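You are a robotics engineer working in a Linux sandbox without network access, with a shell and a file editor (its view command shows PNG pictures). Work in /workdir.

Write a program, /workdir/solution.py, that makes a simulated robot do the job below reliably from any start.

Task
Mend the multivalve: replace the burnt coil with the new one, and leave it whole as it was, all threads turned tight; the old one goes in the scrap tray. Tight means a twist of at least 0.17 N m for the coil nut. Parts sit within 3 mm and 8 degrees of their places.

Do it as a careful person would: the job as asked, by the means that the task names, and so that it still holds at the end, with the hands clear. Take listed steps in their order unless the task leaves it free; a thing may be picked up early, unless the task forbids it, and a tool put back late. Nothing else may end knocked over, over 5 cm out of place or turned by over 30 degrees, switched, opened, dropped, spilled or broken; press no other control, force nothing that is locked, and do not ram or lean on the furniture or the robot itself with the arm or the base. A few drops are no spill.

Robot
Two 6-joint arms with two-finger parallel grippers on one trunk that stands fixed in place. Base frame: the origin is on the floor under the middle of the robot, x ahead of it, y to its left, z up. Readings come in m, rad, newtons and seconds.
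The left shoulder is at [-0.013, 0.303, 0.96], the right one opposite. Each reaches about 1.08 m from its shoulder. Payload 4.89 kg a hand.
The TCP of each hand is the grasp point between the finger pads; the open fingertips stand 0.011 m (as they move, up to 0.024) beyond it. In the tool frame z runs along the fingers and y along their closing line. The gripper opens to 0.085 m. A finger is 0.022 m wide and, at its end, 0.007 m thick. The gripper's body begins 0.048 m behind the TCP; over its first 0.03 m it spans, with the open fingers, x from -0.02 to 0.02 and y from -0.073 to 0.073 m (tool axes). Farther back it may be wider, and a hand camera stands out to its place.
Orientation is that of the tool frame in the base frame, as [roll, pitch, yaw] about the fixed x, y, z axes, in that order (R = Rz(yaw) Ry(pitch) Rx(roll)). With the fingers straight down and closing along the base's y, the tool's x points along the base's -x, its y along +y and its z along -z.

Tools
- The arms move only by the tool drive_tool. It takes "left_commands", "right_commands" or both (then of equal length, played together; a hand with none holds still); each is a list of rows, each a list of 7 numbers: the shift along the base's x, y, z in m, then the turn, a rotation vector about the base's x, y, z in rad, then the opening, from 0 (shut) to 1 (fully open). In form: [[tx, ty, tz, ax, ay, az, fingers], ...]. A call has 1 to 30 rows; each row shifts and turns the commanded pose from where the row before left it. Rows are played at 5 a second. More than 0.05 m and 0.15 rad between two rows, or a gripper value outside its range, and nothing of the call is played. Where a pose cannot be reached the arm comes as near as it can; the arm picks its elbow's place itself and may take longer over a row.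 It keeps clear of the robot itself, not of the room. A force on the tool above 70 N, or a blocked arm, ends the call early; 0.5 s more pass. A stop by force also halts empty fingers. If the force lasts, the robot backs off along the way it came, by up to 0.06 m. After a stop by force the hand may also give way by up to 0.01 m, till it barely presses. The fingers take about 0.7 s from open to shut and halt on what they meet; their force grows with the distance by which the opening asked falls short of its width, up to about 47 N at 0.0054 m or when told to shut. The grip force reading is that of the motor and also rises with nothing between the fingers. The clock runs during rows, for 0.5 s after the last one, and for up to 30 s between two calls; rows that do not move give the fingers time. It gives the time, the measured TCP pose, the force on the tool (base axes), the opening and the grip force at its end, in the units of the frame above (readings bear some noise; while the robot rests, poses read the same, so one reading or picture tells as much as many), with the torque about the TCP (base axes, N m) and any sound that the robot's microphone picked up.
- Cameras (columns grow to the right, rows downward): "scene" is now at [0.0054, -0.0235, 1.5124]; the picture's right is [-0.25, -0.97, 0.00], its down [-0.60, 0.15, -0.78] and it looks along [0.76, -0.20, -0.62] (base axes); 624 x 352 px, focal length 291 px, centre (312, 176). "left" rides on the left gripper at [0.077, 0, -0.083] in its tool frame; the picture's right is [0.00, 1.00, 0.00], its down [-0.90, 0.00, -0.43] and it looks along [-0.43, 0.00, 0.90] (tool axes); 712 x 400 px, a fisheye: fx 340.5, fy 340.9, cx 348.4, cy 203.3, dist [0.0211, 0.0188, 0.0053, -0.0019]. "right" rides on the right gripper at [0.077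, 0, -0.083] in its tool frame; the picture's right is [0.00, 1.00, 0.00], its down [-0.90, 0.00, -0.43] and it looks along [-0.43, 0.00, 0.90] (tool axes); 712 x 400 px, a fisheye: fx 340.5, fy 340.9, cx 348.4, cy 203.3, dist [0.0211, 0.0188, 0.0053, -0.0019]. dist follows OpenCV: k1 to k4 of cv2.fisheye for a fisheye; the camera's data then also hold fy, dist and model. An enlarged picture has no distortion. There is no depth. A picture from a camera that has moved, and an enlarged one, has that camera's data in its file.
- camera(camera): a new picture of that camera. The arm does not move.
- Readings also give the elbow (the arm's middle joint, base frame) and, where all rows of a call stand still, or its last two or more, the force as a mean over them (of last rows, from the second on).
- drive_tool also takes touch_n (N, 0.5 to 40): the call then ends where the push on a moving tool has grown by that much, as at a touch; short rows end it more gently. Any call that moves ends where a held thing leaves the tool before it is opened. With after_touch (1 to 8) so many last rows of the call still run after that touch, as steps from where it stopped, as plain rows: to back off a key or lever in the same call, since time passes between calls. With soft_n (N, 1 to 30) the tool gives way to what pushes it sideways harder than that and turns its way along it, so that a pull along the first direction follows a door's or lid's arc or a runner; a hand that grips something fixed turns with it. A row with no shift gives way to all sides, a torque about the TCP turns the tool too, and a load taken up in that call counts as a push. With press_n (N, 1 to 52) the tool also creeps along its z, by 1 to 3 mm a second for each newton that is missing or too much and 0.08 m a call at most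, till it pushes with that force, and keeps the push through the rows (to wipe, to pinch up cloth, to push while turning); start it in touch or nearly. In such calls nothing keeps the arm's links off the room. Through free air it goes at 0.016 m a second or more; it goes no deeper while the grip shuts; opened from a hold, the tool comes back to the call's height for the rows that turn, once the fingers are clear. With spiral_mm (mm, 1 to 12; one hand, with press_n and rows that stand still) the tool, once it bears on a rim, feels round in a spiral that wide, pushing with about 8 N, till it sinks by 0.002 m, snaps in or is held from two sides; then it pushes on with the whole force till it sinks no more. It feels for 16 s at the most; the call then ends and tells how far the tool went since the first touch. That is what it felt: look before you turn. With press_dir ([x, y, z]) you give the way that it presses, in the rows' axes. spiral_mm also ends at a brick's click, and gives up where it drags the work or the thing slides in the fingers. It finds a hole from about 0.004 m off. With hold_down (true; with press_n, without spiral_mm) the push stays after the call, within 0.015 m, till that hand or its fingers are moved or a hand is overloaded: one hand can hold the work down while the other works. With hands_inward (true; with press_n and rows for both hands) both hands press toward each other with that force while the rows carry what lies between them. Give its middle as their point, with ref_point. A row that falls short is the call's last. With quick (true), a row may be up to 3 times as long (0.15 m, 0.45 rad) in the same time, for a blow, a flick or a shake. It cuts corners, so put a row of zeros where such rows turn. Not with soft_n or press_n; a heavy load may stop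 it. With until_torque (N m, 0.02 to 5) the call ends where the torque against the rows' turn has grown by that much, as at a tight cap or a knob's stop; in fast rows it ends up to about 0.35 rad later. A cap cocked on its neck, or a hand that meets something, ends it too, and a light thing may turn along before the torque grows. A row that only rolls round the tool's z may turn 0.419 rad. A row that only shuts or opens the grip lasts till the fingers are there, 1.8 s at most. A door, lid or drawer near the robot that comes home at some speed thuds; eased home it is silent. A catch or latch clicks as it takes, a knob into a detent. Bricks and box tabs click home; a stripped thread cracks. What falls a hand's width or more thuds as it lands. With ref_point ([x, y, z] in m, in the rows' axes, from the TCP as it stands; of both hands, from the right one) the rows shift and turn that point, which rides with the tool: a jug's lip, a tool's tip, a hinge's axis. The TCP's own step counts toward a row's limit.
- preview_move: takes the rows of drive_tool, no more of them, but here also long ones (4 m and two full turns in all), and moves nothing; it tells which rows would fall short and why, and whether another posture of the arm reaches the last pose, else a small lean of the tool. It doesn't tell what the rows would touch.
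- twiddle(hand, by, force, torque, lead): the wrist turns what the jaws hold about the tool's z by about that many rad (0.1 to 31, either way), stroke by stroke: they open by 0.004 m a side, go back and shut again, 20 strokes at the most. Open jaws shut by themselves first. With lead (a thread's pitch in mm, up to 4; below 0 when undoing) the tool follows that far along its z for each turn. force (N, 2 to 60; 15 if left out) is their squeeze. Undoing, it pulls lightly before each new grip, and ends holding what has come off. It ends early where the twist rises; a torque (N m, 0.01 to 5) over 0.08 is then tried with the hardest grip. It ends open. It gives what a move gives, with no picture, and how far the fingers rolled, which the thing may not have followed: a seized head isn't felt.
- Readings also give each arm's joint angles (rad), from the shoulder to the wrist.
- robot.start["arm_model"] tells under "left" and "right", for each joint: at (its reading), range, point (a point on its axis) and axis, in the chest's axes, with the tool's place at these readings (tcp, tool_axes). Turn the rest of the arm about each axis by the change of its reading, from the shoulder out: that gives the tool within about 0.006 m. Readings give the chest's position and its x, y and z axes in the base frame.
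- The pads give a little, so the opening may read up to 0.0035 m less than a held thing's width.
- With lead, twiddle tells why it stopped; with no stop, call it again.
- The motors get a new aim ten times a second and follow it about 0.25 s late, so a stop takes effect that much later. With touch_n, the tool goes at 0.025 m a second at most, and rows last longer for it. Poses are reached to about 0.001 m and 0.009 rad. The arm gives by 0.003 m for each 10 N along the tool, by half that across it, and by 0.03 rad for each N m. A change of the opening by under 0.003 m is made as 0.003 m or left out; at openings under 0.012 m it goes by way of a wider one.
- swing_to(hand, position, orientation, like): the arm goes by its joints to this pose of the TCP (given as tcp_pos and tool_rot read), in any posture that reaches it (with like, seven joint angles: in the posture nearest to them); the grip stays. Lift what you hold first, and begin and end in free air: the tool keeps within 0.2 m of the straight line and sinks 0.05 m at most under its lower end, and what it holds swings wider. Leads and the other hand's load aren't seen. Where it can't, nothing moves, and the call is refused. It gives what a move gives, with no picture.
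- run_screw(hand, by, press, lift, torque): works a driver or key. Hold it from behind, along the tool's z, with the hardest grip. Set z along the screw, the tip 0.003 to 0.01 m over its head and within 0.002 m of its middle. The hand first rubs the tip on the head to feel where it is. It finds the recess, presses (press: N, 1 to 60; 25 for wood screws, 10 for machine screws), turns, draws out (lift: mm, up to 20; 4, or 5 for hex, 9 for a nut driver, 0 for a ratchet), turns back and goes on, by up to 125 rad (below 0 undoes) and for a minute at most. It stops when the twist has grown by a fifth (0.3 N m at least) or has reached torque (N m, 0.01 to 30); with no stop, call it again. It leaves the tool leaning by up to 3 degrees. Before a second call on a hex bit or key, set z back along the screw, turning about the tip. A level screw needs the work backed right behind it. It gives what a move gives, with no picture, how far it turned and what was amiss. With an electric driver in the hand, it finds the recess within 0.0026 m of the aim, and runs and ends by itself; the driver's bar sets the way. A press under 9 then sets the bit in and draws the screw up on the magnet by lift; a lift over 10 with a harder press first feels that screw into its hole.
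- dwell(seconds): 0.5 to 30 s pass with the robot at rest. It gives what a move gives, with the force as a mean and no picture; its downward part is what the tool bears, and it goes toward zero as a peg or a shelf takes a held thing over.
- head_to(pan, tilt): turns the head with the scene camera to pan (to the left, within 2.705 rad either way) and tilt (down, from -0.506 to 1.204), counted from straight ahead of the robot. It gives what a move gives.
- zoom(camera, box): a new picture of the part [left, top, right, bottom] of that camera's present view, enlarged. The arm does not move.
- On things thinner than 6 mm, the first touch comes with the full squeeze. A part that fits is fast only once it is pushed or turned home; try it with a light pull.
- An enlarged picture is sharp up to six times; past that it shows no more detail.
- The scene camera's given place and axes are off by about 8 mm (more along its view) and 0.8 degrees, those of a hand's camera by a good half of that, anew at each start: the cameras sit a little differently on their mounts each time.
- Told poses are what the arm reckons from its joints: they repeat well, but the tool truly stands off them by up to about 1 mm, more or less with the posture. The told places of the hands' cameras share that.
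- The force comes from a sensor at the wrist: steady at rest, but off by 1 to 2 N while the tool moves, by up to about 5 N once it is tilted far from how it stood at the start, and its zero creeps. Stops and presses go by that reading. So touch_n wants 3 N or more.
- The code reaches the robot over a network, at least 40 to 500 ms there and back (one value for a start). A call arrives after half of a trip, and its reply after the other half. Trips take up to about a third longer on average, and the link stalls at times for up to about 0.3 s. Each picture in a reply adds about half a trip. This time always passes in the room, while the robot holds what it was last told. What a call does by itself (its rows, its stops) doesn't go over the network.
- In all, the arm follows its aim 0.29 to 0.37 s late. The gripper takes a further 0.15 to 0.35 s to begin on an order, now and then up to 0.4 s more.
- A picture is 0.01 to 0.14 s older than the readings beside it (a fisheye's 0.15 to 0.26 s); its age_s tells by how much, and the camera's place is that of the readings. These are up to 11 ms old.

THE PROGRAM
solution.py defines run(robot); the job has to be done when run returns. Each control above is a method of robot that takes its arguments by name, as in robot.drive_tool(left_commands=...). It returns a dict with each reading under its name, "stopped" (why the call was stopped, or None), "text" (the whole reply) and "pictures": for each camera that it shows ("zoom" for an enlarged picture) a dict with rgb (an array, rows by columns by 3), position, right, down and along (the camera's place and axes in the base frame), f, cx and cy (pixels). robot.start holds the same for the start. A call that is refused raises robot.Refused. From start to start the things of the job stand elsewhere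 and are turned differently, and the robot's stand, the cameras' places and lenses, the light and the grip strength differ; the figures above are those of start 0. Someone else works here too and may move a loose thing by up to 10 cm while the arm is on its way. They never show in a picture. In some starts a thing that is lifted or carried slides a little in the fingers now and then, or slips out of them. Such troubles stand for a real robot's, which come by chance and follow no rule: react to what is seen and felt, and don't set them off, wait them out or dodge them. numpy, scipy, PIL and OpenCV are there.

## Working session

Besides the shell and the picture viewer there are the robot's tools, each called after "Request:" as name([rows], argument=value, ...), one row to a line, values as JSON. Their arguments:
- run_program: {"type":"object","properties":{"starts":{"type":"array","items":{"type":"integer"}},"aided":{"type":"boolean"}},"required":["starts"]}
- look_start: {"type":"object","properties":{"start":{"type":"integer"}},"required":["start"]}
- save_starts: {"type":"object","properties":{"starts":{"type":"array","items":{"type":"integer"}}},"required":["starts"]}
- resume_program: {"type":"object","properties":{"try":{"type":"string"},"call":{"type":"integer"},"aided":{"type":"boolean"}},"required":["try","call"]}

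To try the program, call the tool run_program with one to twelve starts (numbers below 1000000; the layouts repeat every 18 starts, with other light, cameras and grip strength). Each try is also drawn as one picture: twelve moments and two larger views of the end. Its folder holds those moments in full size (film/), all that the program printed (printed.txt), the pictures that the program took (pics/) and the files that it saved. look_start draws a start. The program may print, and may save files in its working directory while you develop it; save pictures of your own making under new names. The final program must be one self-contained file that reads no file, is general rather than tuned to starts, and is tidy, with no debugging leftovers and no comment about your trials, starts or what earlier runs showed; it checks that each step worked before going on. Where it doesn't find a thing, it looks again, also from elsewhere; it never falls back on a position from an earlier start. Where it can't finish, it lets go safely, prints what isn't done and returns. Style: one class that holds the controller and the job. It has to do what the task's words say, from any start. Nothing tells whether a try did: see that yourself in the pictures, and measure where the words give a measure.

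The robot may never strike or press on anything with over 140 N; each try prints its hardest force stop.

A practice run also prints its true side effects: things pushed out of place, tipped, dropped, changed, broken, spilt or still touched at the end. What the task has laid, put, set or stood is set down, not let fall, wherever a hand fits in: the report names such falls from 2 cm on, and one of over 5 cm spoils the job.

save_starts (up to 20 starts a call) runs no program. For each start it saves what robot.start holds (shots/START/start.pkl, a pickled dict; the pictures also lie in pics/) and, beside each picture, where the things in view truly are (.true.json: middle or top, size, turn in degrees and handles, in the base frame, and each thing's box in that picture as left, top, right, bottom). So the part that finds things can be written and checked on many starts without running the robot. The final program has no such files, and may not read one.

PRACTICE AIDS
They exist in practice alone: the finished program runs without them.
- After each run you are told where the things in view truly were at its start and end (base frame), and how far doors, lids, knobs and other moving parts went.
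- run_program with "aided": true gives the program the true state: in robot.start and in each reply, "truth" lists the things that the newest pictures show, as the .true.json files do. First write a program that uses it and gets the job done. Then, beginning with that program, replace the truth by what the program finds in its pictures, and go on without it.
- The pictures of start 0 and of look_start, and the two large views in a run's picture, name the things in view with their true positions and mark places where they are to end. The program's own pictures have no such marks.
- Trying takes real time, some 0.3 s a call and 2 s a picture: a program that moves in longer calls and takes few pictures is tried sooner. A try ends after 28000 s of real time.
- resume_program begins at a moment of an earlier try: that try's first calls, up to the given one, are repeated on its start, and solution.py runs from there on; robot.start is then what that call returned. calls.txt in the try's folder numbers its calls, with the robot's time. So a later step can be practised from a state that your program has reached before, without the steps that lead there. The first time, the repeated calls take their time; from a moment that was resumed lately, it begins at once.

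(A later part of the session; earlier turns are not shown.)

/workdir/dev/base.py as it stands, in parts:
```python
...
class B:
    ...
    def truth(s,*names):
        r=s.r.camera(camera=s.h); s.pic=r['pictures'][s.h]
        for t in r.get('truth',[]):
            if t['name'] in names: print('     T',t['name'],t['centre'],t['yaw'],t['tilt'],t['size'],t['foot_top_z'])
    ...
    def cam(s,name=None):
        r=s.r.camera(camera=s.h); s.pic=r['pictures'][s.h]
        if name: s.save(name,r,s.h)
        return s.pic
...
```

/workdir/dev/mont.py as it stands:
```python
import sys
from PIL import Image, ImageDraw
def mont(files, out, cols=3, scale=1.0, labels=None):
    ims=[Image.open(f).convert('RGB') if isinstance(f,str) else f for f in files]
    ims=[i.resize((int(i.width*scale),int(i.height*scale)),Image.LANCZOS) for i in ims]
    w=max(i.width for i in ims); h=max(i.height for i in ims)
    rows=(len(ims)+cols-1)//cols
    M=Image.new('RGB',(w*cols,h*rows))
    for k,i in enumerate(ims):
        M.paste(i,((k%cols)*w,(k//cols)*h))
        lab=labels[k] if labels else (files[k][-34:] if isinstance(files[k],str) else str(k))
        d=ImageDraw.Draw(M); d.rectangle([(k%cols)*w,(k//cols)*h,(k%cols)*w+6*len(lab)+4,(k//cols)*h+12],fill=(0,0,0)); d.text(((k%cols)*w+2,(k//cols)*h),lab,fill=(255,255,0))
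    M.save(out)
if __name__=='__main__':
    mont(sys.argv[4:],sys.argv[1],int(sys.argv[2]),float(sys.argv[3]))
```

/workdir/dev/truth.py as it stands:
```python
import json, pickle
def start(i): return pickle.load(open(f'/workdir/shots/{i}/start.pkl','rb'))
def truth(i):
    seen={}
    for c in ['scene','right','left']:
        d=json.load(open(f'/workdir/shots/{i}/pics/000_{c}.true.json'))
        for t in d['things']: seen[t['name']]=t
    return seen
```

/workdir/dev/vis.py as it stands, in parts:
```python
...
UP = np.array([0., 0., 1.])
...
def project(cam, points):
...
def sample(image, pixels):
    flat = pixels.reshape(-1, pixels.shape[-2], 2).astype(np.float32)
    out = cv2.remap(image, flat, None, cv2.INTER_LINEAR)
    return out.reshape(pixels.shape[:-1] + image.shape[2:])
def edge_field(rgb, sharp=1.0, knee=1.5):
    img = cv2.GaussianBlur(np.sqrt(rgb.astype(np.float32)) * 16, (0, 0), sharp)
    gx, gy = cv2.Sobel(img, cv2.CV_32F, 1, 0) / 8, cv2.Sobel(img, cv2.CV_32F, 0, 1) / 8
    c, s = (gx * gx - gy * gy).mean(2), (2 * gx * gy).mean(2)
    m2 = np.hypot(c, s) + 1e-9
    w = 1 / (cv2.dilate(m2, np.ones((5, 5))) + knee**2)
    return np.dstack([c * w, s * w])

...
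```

```bash
cd /workdir; cat > dev/t4.py <<'E'
from vis import *
import pickle,sys
from scipy.optimize import least_squares
out=pickle.load(open('dev/knobs.pkl','rb'))
def solve(obs,zfix=None):
    def corr(x,o):
        m,eye,tcp,R=o[:4]
        return eye+R@x[:3]+R@Rotation.from_rotvec(x[3:6]).as_matrix()@R.T@(m-eye)
    def res(x):
        r=[]
        for o in obs:
            e=corr(x,o)-x[6:9]; d=np.linalg.norm(o[0]-o[1]); ray=(o[0]-o[1])/d
            al=e@ray; r+=list((e-al*ray)/0.0002)+[al/(0.0002+0.015*d*d)]
        r+=list(x[:3]/0.005)+list(x[3:6]/0.01)
        if zfix is not None: r.append((x[8]-zfix)/0.0002)
        return np.array(r)
    x=least_squares(res,np.r_[np.zeros(6),obs[0][0]],x_scale=1e-3).x
    return x,np.array([corr(x,o)-x[6:9] for o in obs])
for sel in [list(range(8)),[0,1,3,4,5],[0,3,5]]:
  print(sel)
  for s,obs in out.items():
    c=obs[0][5]
    x,e=solve([obs[i] for i in sel],c[2]); 
    print(s,'t',np.round(x[:3]*1e3,1),'r',np.round(np.degrees(x[3:6]),2),'K-true',np.round((x[6:]-c)*1e3,1),'res',np.round(np.linalg.norm(e,axis=1)*1e3,2))
E
python3 dev/t4.py
```

```text
[0, 1, 2, 3, 4, 5, 6, 7]
0 t [ 3.2 -3.6 -2.5] r [0.01 0.42 0.07] K-true [ 0.8  0.2 -0. ] res [2.56 1.52 0.13 0.14 0.3  0.19 0.28 0.5 ]
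1 t [2.3 2.8 2.3] r [ 0.17  0.12 -0.34] K-true [ 1.1 -0.2  0. ] res [2.09 2.47 0.21 0.56 0.35 0.26 0.39 0.17]
2 t [ 3.3 -1.2 -2.4] r [-0.02 -0.52 -0.07] K-true [ 0.5  0.1 -0. ] res [0.88 1.28 0.19 0.58 0.69 0.84 0.7  0.93]
3 t [-1.3 -2.9 -2.1] r [ 0.05  0.45 -0.27] K-true [ 0.5 -0.1 -0. ] res [2.69 1.77 0.14 0.26 0.29 0.16 0.19 0.25]
4 t [ 1.8 -1.8  0.5] r [-0.29 -0.27  0.14] K-true [0.2 0.2 0. ] res [1.86 1.21 0.52 0.24 0.47 0.38 0.74 0.54]
5 t [1.9 1.8 0.1] r [-0.29  0.   -0.13] K-true [-0.3 -0.3 -0. ] res [2.48 2.75 0.4  0.18 0.19 0.46 0.29 0.37]
6 t [-1.5 -3.3  6.2] r [-0.12 -0.25  0.3 ] K-true [-0.7  0.6  0. ] res [1.88 1.26 0.07 0.13 0.24 0.11 0.34 0.31]
9 t [-4.7  3.1  9.1] r [0.01 0.04 0.04] K-true [-0.7 -0.1  0. ] res [1.96 1.51 0.16 0.16 0.05 0.14 0.26 0.12]
11 t [3.3 1.1 5. ] r [ 0.22 -0.69  0.15] K-true [ 0.2 -0.3  0. ] res [0.91 0.78 0.31 0.37 0.82 0.27 0.17 0.37]
13 t [-1.9 -2.5 -3.4] r [-0.66 -0.09  0.01] K-true [-0.5 -0.2 -0. ] res [2.29 0.63 0.45 0.45 0.21 0.35 0.27 0.5 ]
14 t [ 7.3  1.6 -1.8] r [-0.23 -0.05 -0.15] K-true [-0.1 -0.8 -0. ] res [1.78 1.68 0.4  0.32 0.49 0.11 0.3  0.35]
17 t [-3.   5.2  2.9] r [-0.02 -0.16 -0.09] K-true [0.1 1.2 0. ] res [1.71 1.17 0.14 0.44 0.23 0.32 0.24 0.26]
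[0, 1, 3, 4, 5]
0 t [ 3.3 -3.7 -2.4] r [0.03 0.41 0.05] K-true [ 0.7  0.2 -0. ] res [2.51 1.48 0.1  0.22 0.13]
1 t [2.4 2.8 2.3] r [ 0.16  0.13 -0.34] K-true [ 1.  -0.2  0. ] res [2.14 2.53 0.47 0.4  0.14]
2 t [ 3.2 -1.3 -2.3] r [-0.05 -0.53 -0.08] K-true [ 0.5  0.2 -0. ] res [0.73 1.23 0.75 0.56 0.88]
3 t [-1.3 -2.8 -1.9] r [-0.    0.44 -0.21] K-true [ 0.6 -0.1 -0. ] res [2.63 1.7  0.11 0.19 0.08]
4 t [ 1.7 -1.8  0.5] r [-0.28 -0.25  0.11] K-true [0.2 0.2 0. ] res [1.72 1.11 0.36 0.35 0.43]
5 t [2.  1.8 0.2] r [-0.3  -0.02 -0.15] K-true [-0.2 -0.2  0. ] res [2.49 2.85 0.14 0.19 0.35]
6 t [-1.5 -3.2  6.2] r [-0.11 -0.25  0.29] K-true [-0.7  0.6  0. ] res [1.89 1.25 0.12 0.24 0.1 ]
9 t [-4.7  3.1  9.2] r [-0.    0.02  0.04] K-true [-0.7 -0.   0. ] res [1.89 1.46 0.04 0.11 0.04]
11 t [3.2 1.1 5.1] r [ 0.21 -0.71  0.16] K-true [ 0.2 -0.3  0. ] res [0.83 0.7  0.23 0.92 0.1 ]
13 t [-1.9 -2.4 -3.3] r [-0.67 -0.09  0.05] K-true [-0.6 -0.2 -0. ] res [2.26 0.54 0.38 0.22 0.31]
14 t [ 7.3  1.6 -1.7] r [-0.26 -0.06 -0.15] K-true [-0.1 -0.7 -0. ] res [1.65 1.59 0.42 0.6  0.09]
17 t [-3.   5.2  2.8] r [ 0.   -0.14 -0.11] K-true [0.  1.2 0. ] res [1.7  1.15 0.41 0.23 0.34]
[0, 3, 5]
0 t [ 3.3 -3.5 -2.3] r [0.02 0.39 0.15] K-true [ 0.7  0.1 -0. ] res [2.4  0.13 0.11]
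1 t [2.7 2.2 2.3] r [-0.12  0.02 -0.16] K-true [ 1.  -0.1  0. ] res [2.14 0.38 0.25]
2 t [ 3.3 -1.2 -3.1] r [ 0.06 -0.41 -0.25] K-true [ 0.6  0.1 -0. ] res [1.4  0.03 0.16]
3 t [-1.2 -3.1 -1.7] r [-0.18  0.34 -0.05] K-true [ 0.5 -0.  -0. ] res [2.42 0.11 0.11]
4 t [ 1.5 -1.2  0. ] r [ 0.04 -0.1  -0.08] K-true [0.2 0.1 0. ] res [2.09 0.04 0.17]
5 t [2.  1.8 0.2] r [-0.2   0.01 -0.26] K-true [-0.2 -0.2  0. ] res [2.59 0.08 0.28]
6 t [-1.8 -2.8  6. ] r [ 0.2  -0.13  0.07] K-true [-0.6  0.6  0. ] res [1.93 0.03 0.06]
9 t [-4.7  3.1  9.3] r [-0.02  0.01  0.05] K-true [-0.7 -0.   0. ] res [1.91 0.03 0.03]
11 t [3.  1.4 5.1] r [ 0.39 -0.63  0.02] K-true [ 0.3 -0.4  0. ] res [0.79 0.16 0.1 ]
13 t [-2.5 -1.7 -3.2] r [-0.24  0.09 -0.21] K-true [-0.6 -0.2 -0. ] res [1.86 0.07 0.12]
14 t [ 7.   1.8 -1.9] r [-0.15  0.05 -0.26] K-true [-0.2 -0.7 -0. ] res [1.65 0.29 0.1 ]
17 t [-3.   4.9  2.8] r [-0.08 -0.17 -0.09] K-true [0.1 1.3 0. ] res [1.64 0.42 0.38]
```

```bash
cd /workdir; cat > dev/t4.py <<'E'
from vis import *
import pickle,sys
from scipy.optimize import least_squares
out=pickle.load(open('dev/knobs.pkl','rb'))
def solve(obs,zfix=None):
    def corr(x,o):
        m,eye,tcp,R=o[:4]
        return eye+R@x[:3]+R@Rotation.from_rotvec(x[3:6]).as_matrix()@R.T@(m-eye)*(1+x[9])
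    def res(x):
        r=[]
        for o in obs:
            e=corr(x,o)-x[6:9]; d=np.linalg.norm(o[0]-o[1]); ray=(o[0]-o[1])/d
            al=e@ray; r+=list((e-al*ray)/0.0002)+[al/(0.0002+0.005*d*d)]
        r+=list(x[:3]/0.005)+list(x[3:6]/0.01)
        if zfix is not None: r.append((x[8]-zfix)/0.0002)
        return np.array(r)
    x=least_squares(res,np.r_[np.zeros(6),obs[0][0],0],x_scale=1e-3).x
    return x,np.array([corr(x,o)-x[6:9] for o in obs])
for sel in [list(range(8))]:
  print(sel)
  for s,obs in out.items():
    c=obs[0][5]
    x,e=solve([obs[i] for i in sel],c[2]); 
    print(s,'t',np.round(x[:3]*1e3,1),'r',np.round(np.degrees(x[3:6]),2),'sc %.4f'%x[9],'K-true',np.round((x[6:9]-c)*1e3,1),'res',np.round(np.linalg.norm(e,axis=1)*1e3,2))
E
python3 dev/t4.py
```

```text
[0, 1, 2, 3, 4, 5, 6, 7]
0 t [ 3.3 -3.6 -3.1] r [0.   0.47 0.07] sc 0.0043 K-true [ 0.8  0.2 -0. ] res [1.47 0.53 0.33 0.26 0.22 0.12 0.53 0.15]
1 t [2.4 2.9 1.8] r [ 0.19  0.17 -0.33] sc 0.0033 K-true [ 1.1 -0.2  0. ] res [1.32 1.73 0.29 0.6  0.32 0.31 0.56 0.36]
2 t [ 3.2 -1.1 -2.4] r [ 0.   -0.51 -0.07] sc -0.0010 K-true [ 0.5  0.1 -0. ] res [1.23 1.57 0.33 0.43 0.83 0.68 0.5  0.72]
3 t [-1.2 -2.9 -2.7] r [ 0.05  0.51 -0.28] sc 0.0047 K-true [ 0.5 -0.1 -0. ] res [1.52 0.68 0.41 0.09 0.2  0.11 0.48 0.29]
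4 t [ 1.9 -1.8  0.1] r [-0.28 -0.23  0.13] sc 0.0027 K-true [0.2 0.2 0. ] res [1.2  0.61 0.34 0.3  0.4  0.43 0.91 0.36]
5 t [ 2.   1.8 -0.4] r [-0.3   0.06 -0.13] sc 0.0036 K-true [-0.3 -0.3 -0. ] res [1.65 2.01 0.55 0.18 0.21 0.51 0.46 0.32]
6 t [-1.5 -3.3  5.7] r [-0.12 -0.21  0.3 ] sc 0.0032 K-true [-0.7  0.6  0. ] res [1.1  0.54 0.21 0.14 0.15 0.17 0.56 0.12]
9 t [-4.7  3.1  8.7] r [0.01 0.08 0.04] sc 0.0031 K-true [-0.7 -0.1  0. ] res [1.22 0.84 0.31 0.09 0.11 0.15 0.45 0.17]
11 t [3.3 1.  4.8] r [ 0.21 -0.67  0.15] sc 0.0011 K-true [ 0.2 -0.3  0. ] res [0.67 0.6  0.32 0.37 0.81 0.27 0.2  0.28]
13 t [-1.8 -2.6 -3.8] r [-0.68 -0.04  0.01] sc 0.0030 K-true [-0.5 -0.2 -0. ] res [1.51 0.13 0.65 0.35 0.32 0.26 0.5  0.17]
14 t [ 7.3  1.6 -2.2] r [-0.24 -0.02 -0.15] sc 0.0019 K-true [-0.1 -0.8 -0. ] res [1.37 1.32 0.42 0.31 0.49 0.14 0.35 0.23]
17 t [-2.9  5.2  2.5] r [-0.02 -0.12 -0.09] sc 0.0030 K-true [0.1 1.2 0. ] res [0.97 0.48 0.36 0.51 0.17 0.25 0.05 0.21]
```

```bash
cd /workdir; cat >> dev/vis.py <<'E'

def plane(centre, reach, step, z):
    ticks = np.arange(-reach, reach + step / 2, step)
    x, y = np.meshgrid(centre[0] + ticks, centre[1] + ticks, indexing='ij')
    return np.stack([x, y, np.full_like(x, z)], -1)

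def hsv(rgb):
    return cv2.cvtColor(cv2.GaussianBlur(rgb, (0, 0), 1).astype(np.float32) / 255, cv2.COLOR_RGB2HSV)

def hue_gap(a, b):
    return np.abs((a - b + 180) % 360 - 180)

def valve_places(cam, centre, reach, desk):
    h, s, v = cv2.split(hsv(cam['rgb']))
    green = ((hue_gap(h, 140) < 45) & (s > .18) & (v > .12)).astype(np.float32)
    grid = plane(centre, reach, .005, desk + .01)
    seen = sample(green, project(cam, grid))
    ticks = np.arange(-28, 29) * .005
    r = np.hypot(*np.meshgrid(ticks, ticks))
    mean = lambda image, region: cv2.filter2D(image, -1, region / region.sum())
    knob = sample(green, project(cam, grid + .1 * UP))
    score = mean(seen, (r > .06) & (r < .085)) - 2 * mean(seen, (r > .115) & (r < .14)) - .5 * mean(knob, r < .025)
    peaks = np.argwhere((score == cv2.dilate(score, np.ones((21, 21)))) & (score > .1))
    return [(score[i, j], grid[i, j]) for i, j in sorted(peaks, key=lambda p: -score[p[0], p[1]])]
E
cat > dev/t5.py <<'E'
from vis import *
import pickle,truth
for i in range(18):
    s=truth.start(i); T=truth.truth(i); c=np.array(T['housing lid']['centre'])
    r=valve_places(s['pictures']['scene'],[0.6,0],0.8,0.76)
    print(i,[('%.2f'%a,np.round((b-c)[:2]*1e3).astype(int).tolist()) for a,b in r[:3]],end=' | ')
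    try:
        for k in (0,1):
            p=pickle.load(open(f'runs/011_start{i}/w{k}.pkl','rb'))
            r=valve_places(p,c,0.2,0.76)
            print([('%.2f'%a,np.round((b-c)[:2]*1e3).astype(int).tolist()) for a,b in r[:3]],end=' ')
    except FileNotFoundError: pass
    print()
E
python3 dev/t5.py; python3 dev/mont.py dev/a.png 3 1.0 shots/{0,2,4,7,9,14}/pics/000_scene.png
```

```text
0 [('0.44', [590, 792]), ('0.42', [55, 12]), ('0.37', [195, 572])] | [('0.49', [25, 5]), ('0.20', [-15, 125]), ('0.11', [-40, -125])] [('0.35', [20, 5]), ('0.16', [10, -110]), ('0.11', [-105, -15])] 
1 [('0.38', [15, 37]), ('0.33', [-65, -38]), ('0.14', [-90, 87])] | [('0.39', [5, 0])] [('0.47', [15, 5]), ('0.23', [-85, 70])] 
2 [('0.51', [16, 20]), ('0.45', [526, 495]), ('0.37', [526, 425])] | [('0.37', [-10, 0])] [('0.47', [10, 10]), ('0.22', [-85, 90])] 
3 [('0.39', [39, 1]), ('0.33', [-76, -4]), ('0.29', [149, 551])] | [('0.47', [25, 5]), ('0.21', [-20, 120])] [('0.36', [20, 10]), ('0.19', [15, -110])] 
4 [('0.46', [29, 34]), ('0.35', [-266, 544]), ('0.34', [-346, 544])] | [('0.37', [-10, 0])] [('0.45', [10, 10]), ('0.22', [-95, 80])] 
5 [('0.32', [-60, -53]), ('0.31', [30, 12]), ('0.18', [155, 272])] | [('0.39', [10, 0])] [('0.46', [15, 5]), ('0.21', [-90, 80])] 
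6 [('0.40', [6, 14]), ('0.28', [-309, 519]), ('0.23', [-279, 444])] | [('0.39', [-5, 10])] [('0.48', [5, 15]), ('0.24', [-100, 75])] 
7 [('0.43', [23, -2]), ('0.34', [-87, -2]), ('0.31', [418, 758])] | 
8 [('0.44', [-619, 219]), ('0.42', [11, 9]), ('0.33', [431, 209])] | 
9 [('0.51', [-1, 12]), ('0.35', [329, 312]), ('0.30', [-26, 577])] | [('0.39', [-10, -5])] [('0.47', [5, 5]), ('0.24', [-95, 75])] 
10 [('0.38', [36, 24]), ('0.28', [326, 314]), ('0.26', [451, 234])] | 
11 [('0.31', [-48, -52]), ('0.29', [47, 23]), ('0.18', [257, 208])] | [('0.38', [0, 5]), ('0.14', [-40, 105])] [('0.48', [10, 10]), ('0.21', [-95, 80])] 
12 [('0.45', [-20, 6]), ('0.32', [405, 181]), ('0.31', [-235, 501])] | 
13 [('0.42', [14, -4]), ('0.35', [134, 531]), ('0.34', [-96, -4])] | [('0.48', [10, 0]), ('0.20', [-30, 120])] [('0.38', [10, 5]), ('0.21', [-5, -120]), ('0.16', [-120, -30])] 
14 [('0.47', [12, 17]), ('0.36', [-398, 502]), ('0.29', [-298, 502])] | [('0.38', [10, -5])] [('0.45', [20, 0]), ('0.23', [-90, 65])] 
15 [('0.44', [23, 42]), ('0.32', [-212, 577]), ('0.26', [-317, 577])] | 
16 [('0.35', [17, 45]), ('0.30', [-58, -45]), ('0.24', [-418, 505])] | 
17 [('0.30', [-29, -34]), ('0.28', [61, 41]), ('0.22', [-694, 466])] | [('0.36', [5, 0])] [('0.39', [15, 10]), ('0.19', [-90, 85])] 
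```

View /workdir/dev/a.png

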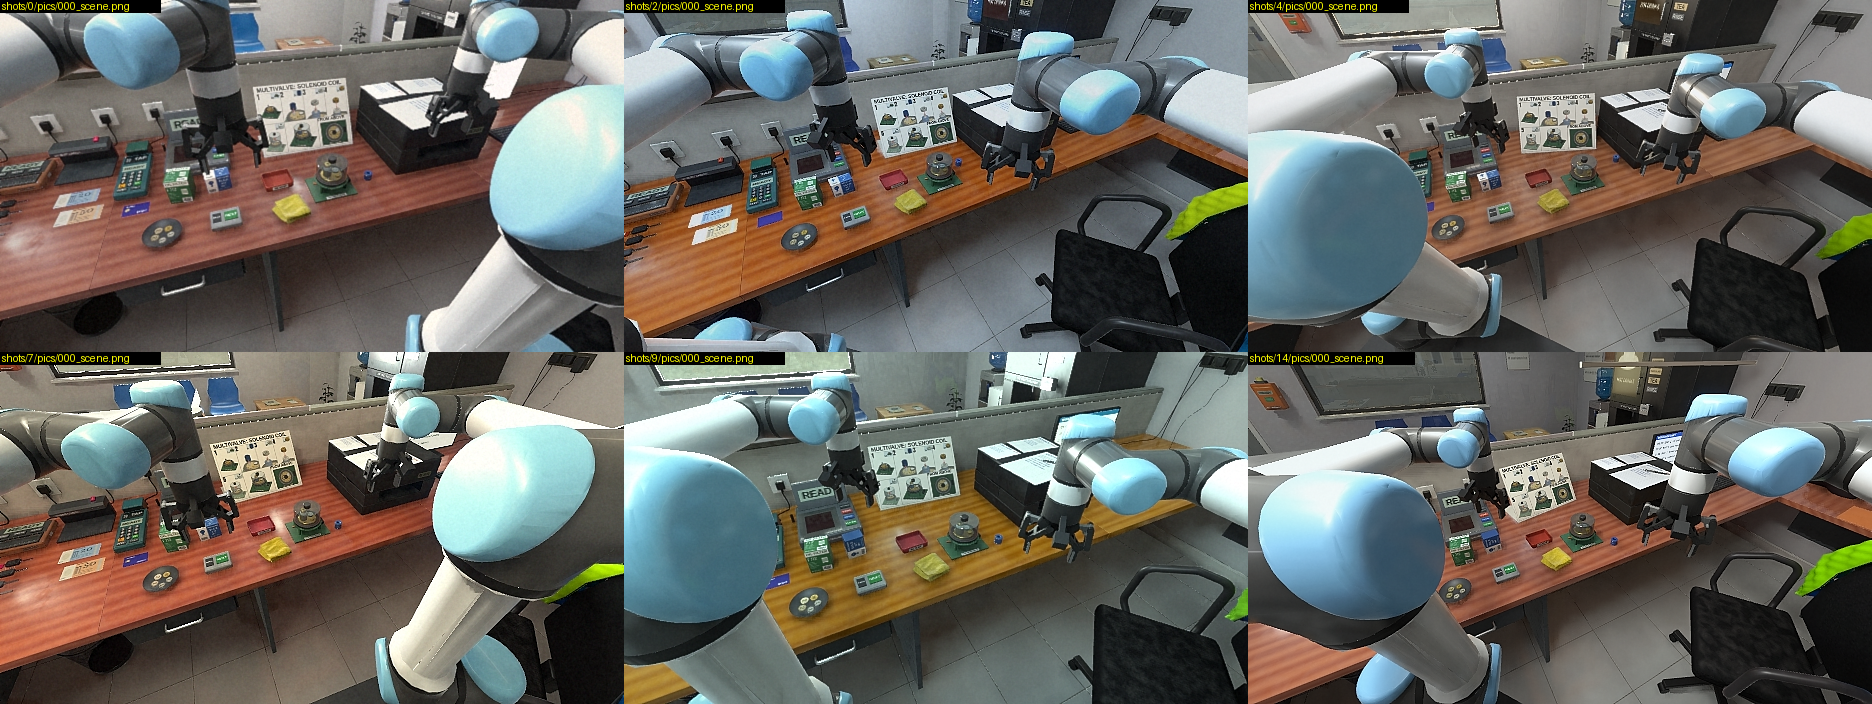

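```bash
cd /workdir; python3 - <<'E'
import re
s=open('dev/vis.py').read()
s=s[:s.index('def valve_places')]
s+='''def valve_places(cam, centre, reach, desk):
    h, s, v = cv2.split(hsv(cam['rgb']))
    green = (hue_gap(h, 145) < 45) * np.clip(s * 8 - 1.2, 0, 1).astype(np.float32)
    grid = plane(centre, reach, .01, desk + .005)
    seen = sample(green, project(cam, grid))
    near = cv2.blur(seen, (15, 15)) > .08
    middles = grid[near]
    local = plane([0, 0], .11, .01, 0).reshape(-1, 3)
    seen = sample(green, project(cam, middles[:, None] + local))
    shadow = (middles - cam['position']) * (1, 1, 0) * .11 / (cam['position'][2] - desk - .11)
    along = np.clip(shadow @ local.T / np.sum(shadow**2, 1)[:, None], 0, 1)
    gap = np.linalg.norm(local - along[..., None] * shadow[:, None], axis=-1)
    mean = lambda region: (seen * region).sum(1) / (region.sum(1) + 5)
    best = np.zeros(len(middles))
    for yaw in np.arange(12) * np.pi / 12:
        margin = (np.abs(Rotation.from_euler('z', yaw).apply(local)[:, :2]) - (.08, .07)).max(1)
        best = np.maximum(best, mean((margin < 0) & (gap > .06)) - 2 * mean((margin > .008) & (gap > .06)))
    score = np.zeros(near.shape, np.float32)
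    score[near] = best - mean(gap < .045)
    peaks = np.argwhere((score == cv2.dilate(score, np.ones((15, 15)))) & (score > .15))
    return [(score[i, j], grid[i, j]) for i, j in sorted(peaks, key=lambda p: -score[p[0], p[1]])]
'''
open('dev/vis.py','w').write(s)
E
time python3 dev/t5.py
```

```text
0 [('0.42', [60, 22]), ('0.33', [250, 792]), ('0.28', [450, 52])] | [('0.64', [20, 0]), ('0.37', [-10, 130]), ('0.22', [-20, -120])] [('0.42', [20, 0]), ('0.22', [10, -120])] 
1 [('0.52', [20, 47])] | [('0.67', [10, -10])] [('0.73', [20, 0]), ('0.28', [-80, 90]), ('0.19', [80, -130])] 
2 [('0.51', [16, 20]), ('0.30', [356, 190]), ('0.29', [76, 540])] | [('0.61', [0, 0])] [('0.67', [0, 0]), ('0.31', [-80, 100]), ('0.16', [40, -130])] 
3 [('0.45', [39, -4]), ('0.38', [199, 776]), ('0.31', [499, 756])] | [('0.60', [20, 0]), ('0.34', [-10, 130]), ('0.24', [0, -130])] [('0.41', [20, 0]), ('0.23', [10, -120])] 
4 [('0.52', [34, 44]), ('0.24', [324, 324]), ('0.21', [34, 494])] | [('0.63', [0, 0]), ('0.17', [-110, -50])] [('0.64', [0, 0]), ('0.25', [-90, 90]), ('0.15', [60, -130])] 
5 [('0.52', [35, 17]), ('0.24', [275, 347]), ('0.17', [-225, 217])] | [('0.64', [10, -10])] [('0.60', [10, 0])] 
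6 [('0.51', [16, 19]), ('0.22', [-14, 499]), ('0.21', [-274, 469])] | [('0.64', [0, 0])] [('0.73', [0, 10]), ('0.27', [-90, 100]), ('0.18', [50, -130])] 
7 [('0.48', [28, 3]), ('0.37', [218, 763]), ('0.36', [-672, -57])] | 
8 [('0.61', [11, 19]), ('0.26', [341, 299])] | 
9 [('0.52', [4, 7]), ('0.34', [344, 317]), ('0.24', [34, 527])] | [('0.64', [0, 0])] [('0.76', [0, 0]), ('0.26', [-90, 90]), ('0.17', [60, -130])] 
10 [('0.56', [51, 29]), ('0.29', [351, 319]), ('0.28', [541, 309])] | 
11 [('0.44', [57, 23])] | [('0.65', [0, 0])] [('0.67', [10, 10]), ('0.31', [-90, 100]), ('0.19', [40, -130])] 
12 [('0.50', [-20, 11]), ('0.34', [320, 281]), ('0.28', [510, 581])] | 
13 [('0.46', [19, -4]), ('0.25', [239, 536]), ('0.23', [399, 46])] | [('0.65', [10, 0]), ('0.35', [-30, 120]), ('0.29', [-30, -130])] [('0.52', [0, -10]), ('0.32', [-10, -130])] 
14 [('0.51', [12, 12]), ('0.24', [242, 392]), ('0.20', [-368, 272])] | [('0.63', [10, -10])] [('0.70', [20, 0]), ('0.23', [-80, 90]), ('0.16', [90, -130])] 
15 [('0.53', [23, 47]), ('0.22', [323, 277]), ('0.22', [83, 577])] | 
16 [('0.49', [27, 45])] | 
17 [('0.33', [71, 46])] | [('0.51', [10, 0]), ('0.19', [-110, -50])] [('0.36', [10, 10]), ('0.19', [-90, 90])] 
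real	0m2.187s
user	0m3.929s
sys	0m0.284s
```

```bash
cd /workdir; cat >> dev/vis.py <<'E'

def desk_mask(cam, valve, desk):
    picture = hsv(cam['rgb'])
    around = sample(picture, project(cam, plane(valve, .25, .005, desk))).reshape(-1, 3)
    around = around[(around[:, 1] > .2) & (around[:, 2] > .15)]
    hues = np.arange(360.)
    hue = hues[np.argmax((hue_gap(around[:, :1], hues) < 5).sum(0))]
    _, saturation, value = np.median(around[hue_gap(around[:, 0], hue) < 5], 0)
    h, s, v = cv2.split(picture)
    mask = (hue_gap(h, hue) < 8) & (s > .55 * saturation) & (v > .5 * value)
    return cv2.morphologyEx(mask.astype(np.float32), cv2.MORPH_OPEN, np.ones((5, 5)))

def carve(cam, grid, desk):
    mask = desk_mask(cam, grid[len(grid) // 2, len(grid) // 2], desk)
    heights = np.full(grid.shape[:2], .27, np.float32)
    for height in np.arange(.26, -.01, -.02):
        points = grid * (1, 1, 0) + (desk + height) * UP
        free = (sample(mask, project(cam, points)) > .5) & (points[..., 2] < cam['position'][2] - .03)
        heights[free] = max(height, 0)
    return heights
E
cat > dev/t6.py <<'E'
from vis import *
import pickle,truth,time
rows=[]
for i in [0,2,4,9,17]:
    s=truth.start(i); T=truth.truth(i); c=np.array(T['housing lid']['centre']); desk=c[2]-0.102
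    grid=plane(c,0.6,0.005,desk)
    ps=[pickle.load(open(f'runs/011_start{i}/w{k}.pkl','rb')) for k in (0,1,3,4,5,8)]
    t=time.time(); H=np.min([carve(p,grid,desk) for p in ps],0); print(time.time()-t)
    im=cv2.applyColorMap((H/0.27*255).astype(np.uint8)[::-1,::-1],cv2.COLORMAP_JET); im=cv2.resize(im,(400,400),interpolation=cv2.INTER_NEAREST)
    r=[im]
    for p in ps[0],ps[4]:
        m=desk_mask(p,c,desk); q=p['rgb'][:,:,::-1].copy(); q[m>0]=q[m>0]//2+np.array([0,100,0],np.uint8); r.append(q)
    rows.append(np.hstack(r))
cv2.imwrite('dev/a.png',np.vstack(rows))
E
python3 dev/t6.py
```

```text
0.4117405414581299
0.4116640090942383
0.38654565811157227
0.3998236656188965
0.4090590476989746
```

View /workdir/dev/a.png

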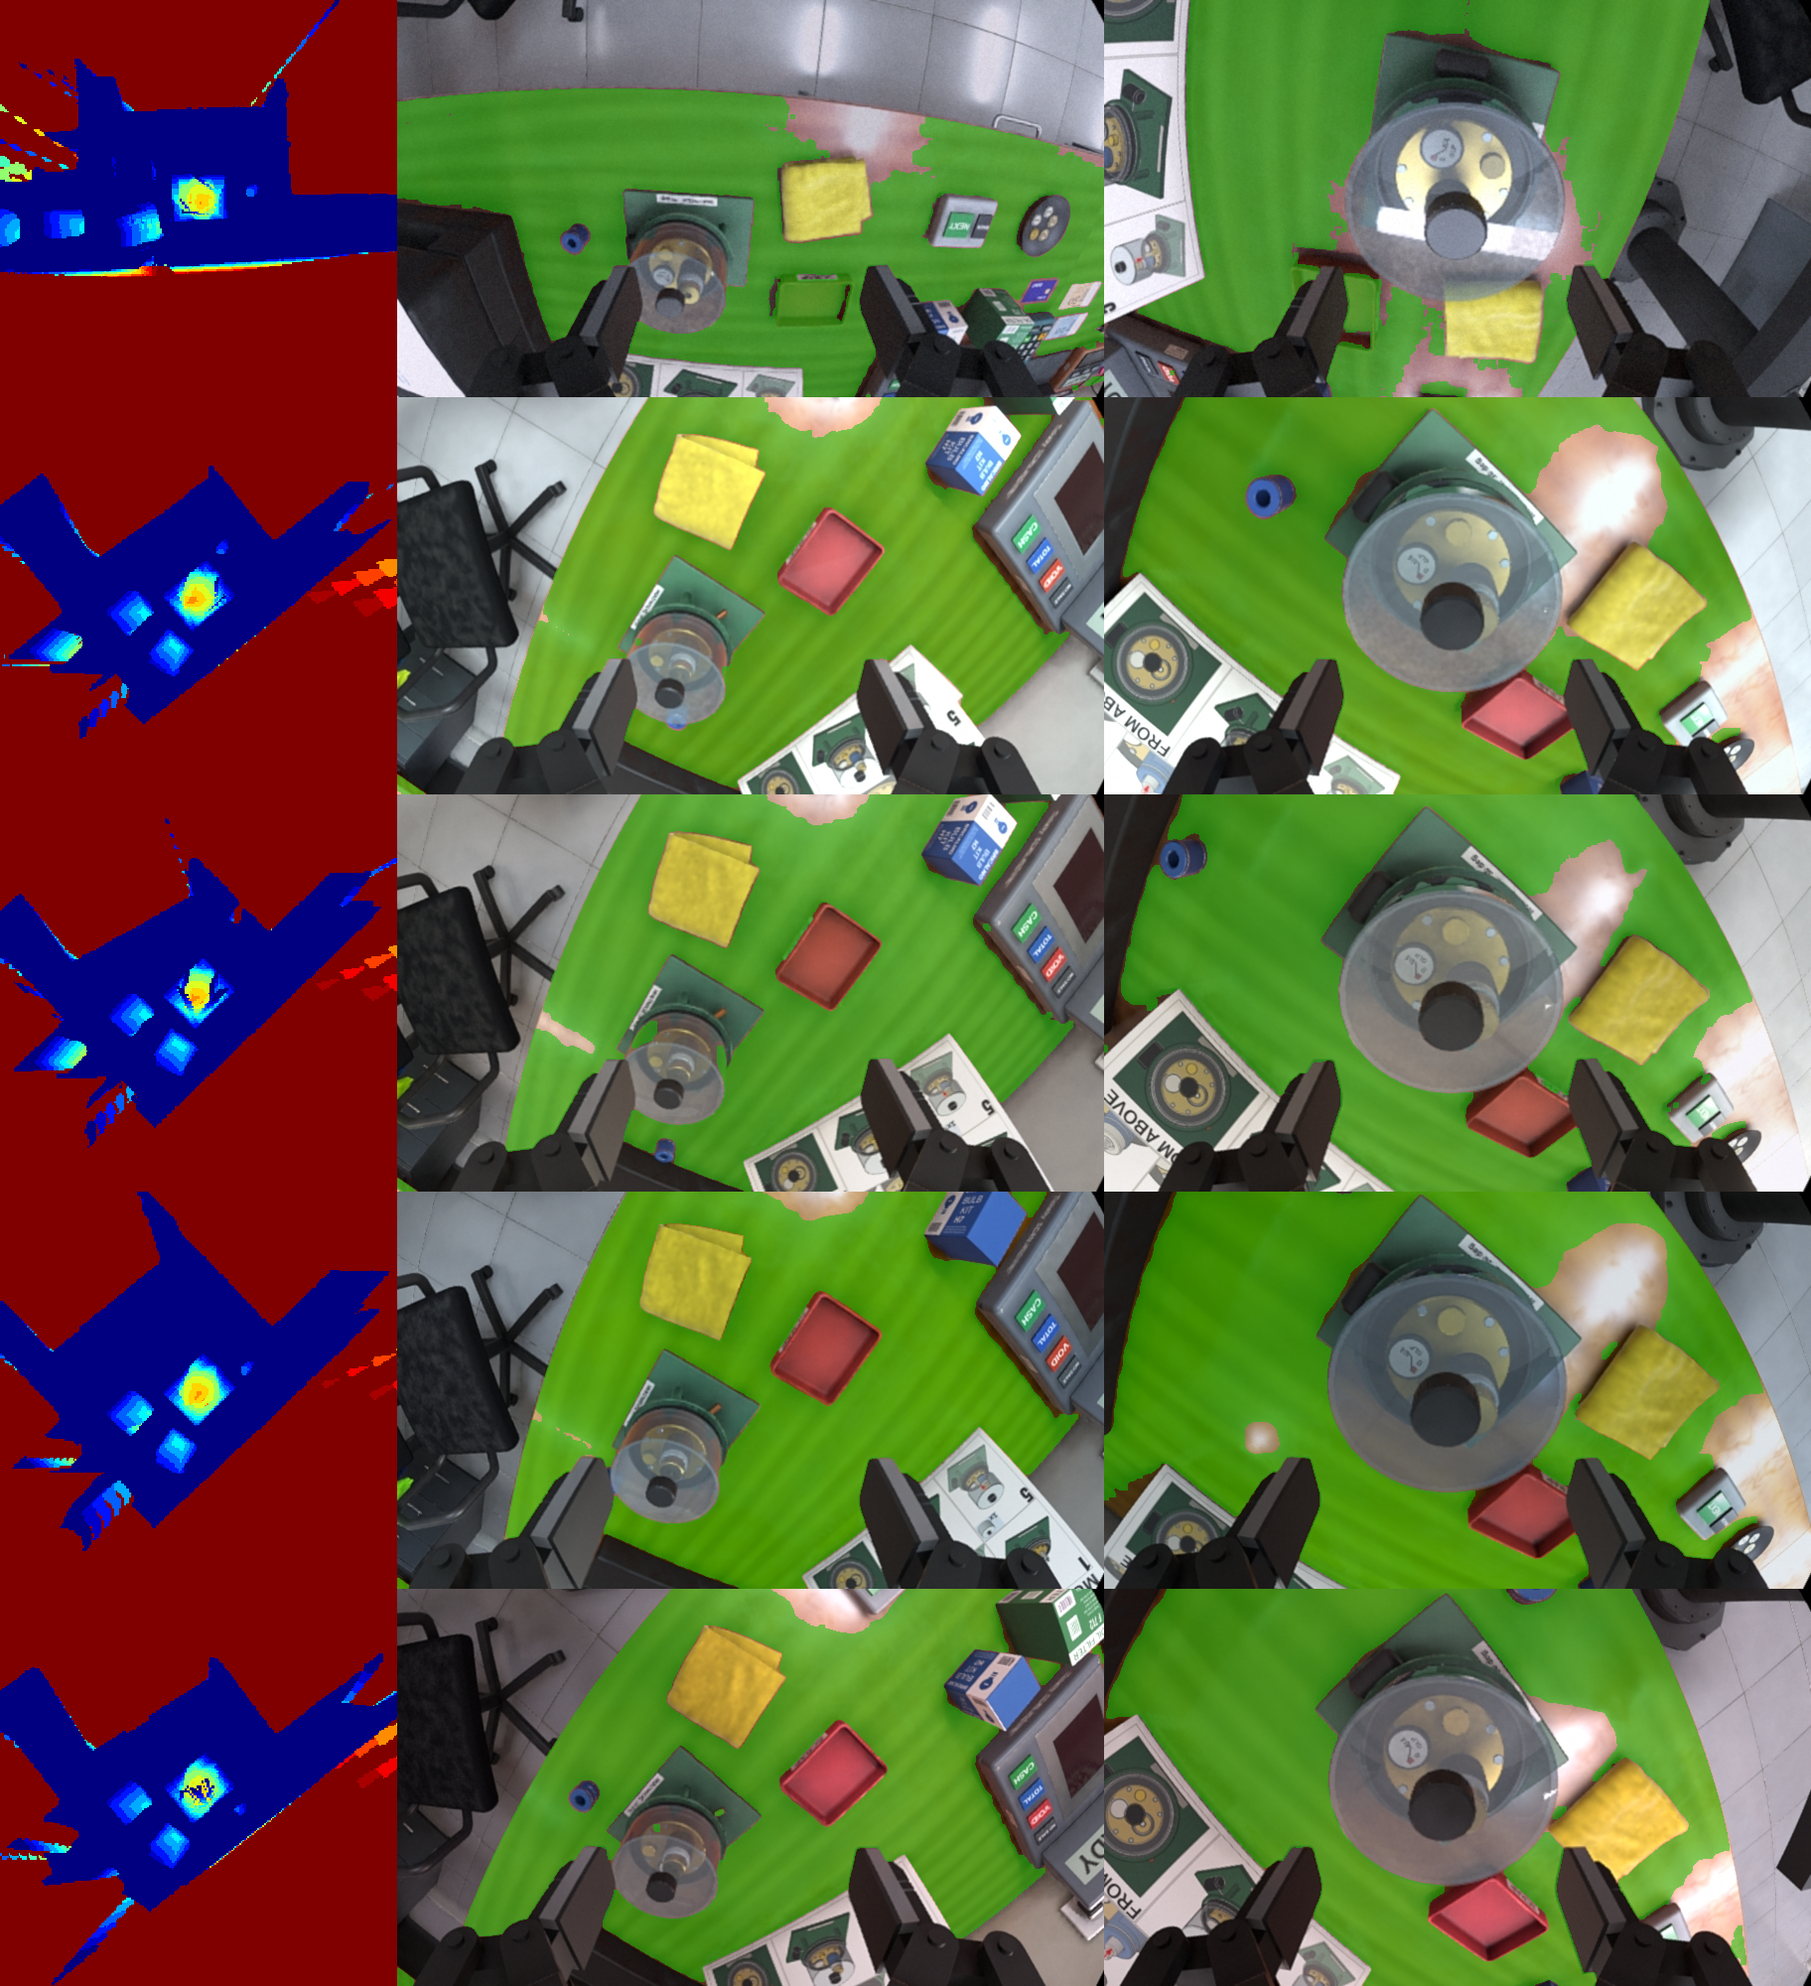

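```bash
cd /workdir; cat >> dev/vis.py <<'E'

def fit_tray(cam, centre, reach, desk):
    grid = plane(centre, reach, .002, desk + .025)
    flat = sample(cam['rgb'], project(cam, grid))
    field = cv2.GaussianBlur(edge_field(flat, .7, 2.5), (0, 0), 1)
    h, s, _ = cv2.split(hsv(flat))
    red = ((hue_gap(h, 0) < 18) & (s > .3)).astype(np.float32)
    local = plane([0, 0], .076, .002, 0)
    mean = lambda image, region: cv2.filter2D(image, -1, region / region.sum())
    best = (0, None, None)
    for yaw in np.arange(36) * np.pi / 36:
        a, b = local @ (np.cos(yaw), np.sin(yaw), 0), local @ (-np.sin(yaw), np.cos(yaw), 0)
        across = field @ np.float32([np.cos(2 * yaw), -np.sin(2 * yaw)])
        sides = [mean(across, (np.abs(b - side) < .0015) & (np.abs(a) < .048)) for side in (-.044, .044)]
        sides += [mean(-across, (np.abs(a - side) < .0015) & (np.abs(b) < .038)) for side in (-.054, .054)]
        score = (np.mean(sides, 0) + np.min(sides, 0)) / 2 * mean(red, (np.abs(a) < .05) & (np.abs(b) < .04))**2
        i = np.unravel_index(score.argmax(), score.shape)
        if score[i] > best[0]:
            best = (score[i], grid[i], yaw)
    return best
E
cat > dev/t7.py <<'E'
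from vis import *
import pickle,truth,time
for i in [0,1,2,3,4,5,6,9,11,13,14,17]:
    s=truth.start(i); T=truth.truth(i); c=np.array(T['housing lid']['centre']); desk=c[2]-0.102
    tr=np.array(T['scrap']['top']); out=[]; t=time.time()
    for k in (0,1,2,3,5,7):
        p=pickle.load(open(f'runs/011_start{i}/w{k}.pkl','rb'))
        sc,m,y=fit_tray(p,c,0.4,desk)
        out.append('%.2f(%d,%d)'%(sc,np.linalg.norm((m-tr)[:2])*1e3,(np.degrees(y)-T['scrap']['yaw']+90)%180-90))
    print(i,*out,'%.1f'%(time.time()-t))
E
python3 dev/t7.py
```

```text
0 0.36(2,-1) 0.21(83,-11) 0.36(5,-1) 0.17(379,9) 0.14(172,4) 0.24(15,-1) 10.0
1 0.34(6,-1) 0.40(6,-1) 0.00(478,-71) 0.00(356,-6) 0.31(5,-1) 0.34(6,4) 10.1
2 0.29(17,-2) 0.38(4,-2) 0.00(570,-2) 0.00(80,-2) 0.28(8,-2) 0.30(4,3) 10.5
3 0.40(1,1) 0.18(91,1) 0.36(3,1) 0.17(371,16) 0.24(108,6) 0.28(24,1) 10.2
4 0.29(4,-2) 0.37(4,3) 0.00(468,-72) 0.00(79,-2) 0.31(2,-2) 0.26(2,-2) 10.0
5 0.39(20,0) 0.40(7,0) 0.16(385,0) 0.19(228,10) 0.40(4,0) 0.38(7,0) 10.3
6 0.32(5,-2) 0.39(5,3) 0.00(479,-82) 0.00(68,23) 0.31(6,-2) 0.24(7,-2) 10.1
9 0.33(5,-2) 0.40(3,-2) 0.00(90,78) 0.00(75,-2) 0.24(3,-2) 0.23(9,-2) 10.1
11 0.36(2,0) 0.41(0,0) 0.00(60,-90) 0.00(186,40) 0.36(1,-5) 0.36(2,0) 10.1
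13 0.37(13,-1) 0.08(21,-6) 0.37(8,-1) 0.00(481,84) 0.05(33,-1) 0.19(11,4) 10.2
14 0.33(9,2) 0.41(11,2) 0.12(472,-23) 0.20(194,-88) 0.22(22,87) 0.29(21,2) 9.9
17 0.40(7,-1) 0.40(6,-1) 0.02(484,-76) 0.01(472,-61) 0.42(6,-1) 0.39(6,-1) 9.9
```

```bash
cd /workdir; ls dev; wc -l dev/vis.py; tail -25 dev/vis.py; python3 - <<'E'
import pickle,cv2,numpy as np,sys
sys.path.insert(0,'dev')
from vis import *
import truth
rows=[]
for i in [0,2,5,13,14,9]:
    T=truth.truth(i); tr=np.array(T['scrap']['top']); desk=tr[2]-0.004
    r=[]
    for k in (0,1,2,5,7):
        p=pickle.load(open(f'runs/011_start{i}/w{k}.pkl','rb'))
        g=plane(tr,0.1,0.0007,desk+0.025)
        r.append(sample(p['rgb'],project(p,g))[::-1,::-1,::-1])
    rows.append(np.hstack(r))
cv2.imwrite('dev/a.png',np.vstack(rows))
E
```

```text
a.png
b.png
base.py
e1.py
e2.py
e3.py
e4.py
e5.py
e6.py
e7.py
e8.py
e9.py
knobs.pkl
mont.py
t1.py
t2.py
t3.py
t4.py
t5.py
t6.py
t7.py
truth.py
vis.py
174 dev/vis.py
    for height in np.arange(.26, -.01, -.02):
        points = grid * (1, 1, 0) + (desk + height) * UP
        free = (sample(mask, project(cam, points)) > .5) & (points[..., 2] < cam['position'][2] - .03)
        heights[free] = max(height, 0)
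    return heights

def fit_tray(cam, centre, reach, desk):
    grid = plane(centre, reach, .002, desk + .025)
    flat = sample(cam['rgb'], project(cam, grid))
    field = cv2.GaussianBlur(edge_field(flat, .7, 2.5), (0, 0), 1)
    h, s, _ = cv2.split(hsv(flat))
    red = ((hue_gap(h, 0) < 18) & (s > .3)).astype(np.float32)
    local = plane([0, 0], .076, .002, 0)
    mean = lambda image, region: cv2.filter2D(image, -1, region / region.sum())
    best = (0, None, None)
    for yaw in np.arange(36) * np.pi / 36:
        a, b = local @ (np.cos(yaw), np.sin(yaw), 0), local @ (-np.sin(yaw), np.cos(yaw), 0)
        across = field @ np.float32([np.cos(2 * yaw), -np.sin(2 * yaw)])
        sides = [mean(across, (np.abs(b - side) < .0015) & (np.abs(a) < .048)) for side in (-.044, .044)]
        sides += [mean(-across, (np.abs(a - side) < .0015) & (np.abs(b) < .038)) for side in (-.054, .054)]
        score = (np.mean(sides, 0) + np.min(sides, 0)) / 2 * mean(red, (np.abs(a) < .05) & (np.abs(b) < .04))**2
        i = np.unravel_index(score.argmax(), score.shape)
        if score[i] > best[0]:
            best = (score[i], grid[i], yaw)
    return best
```

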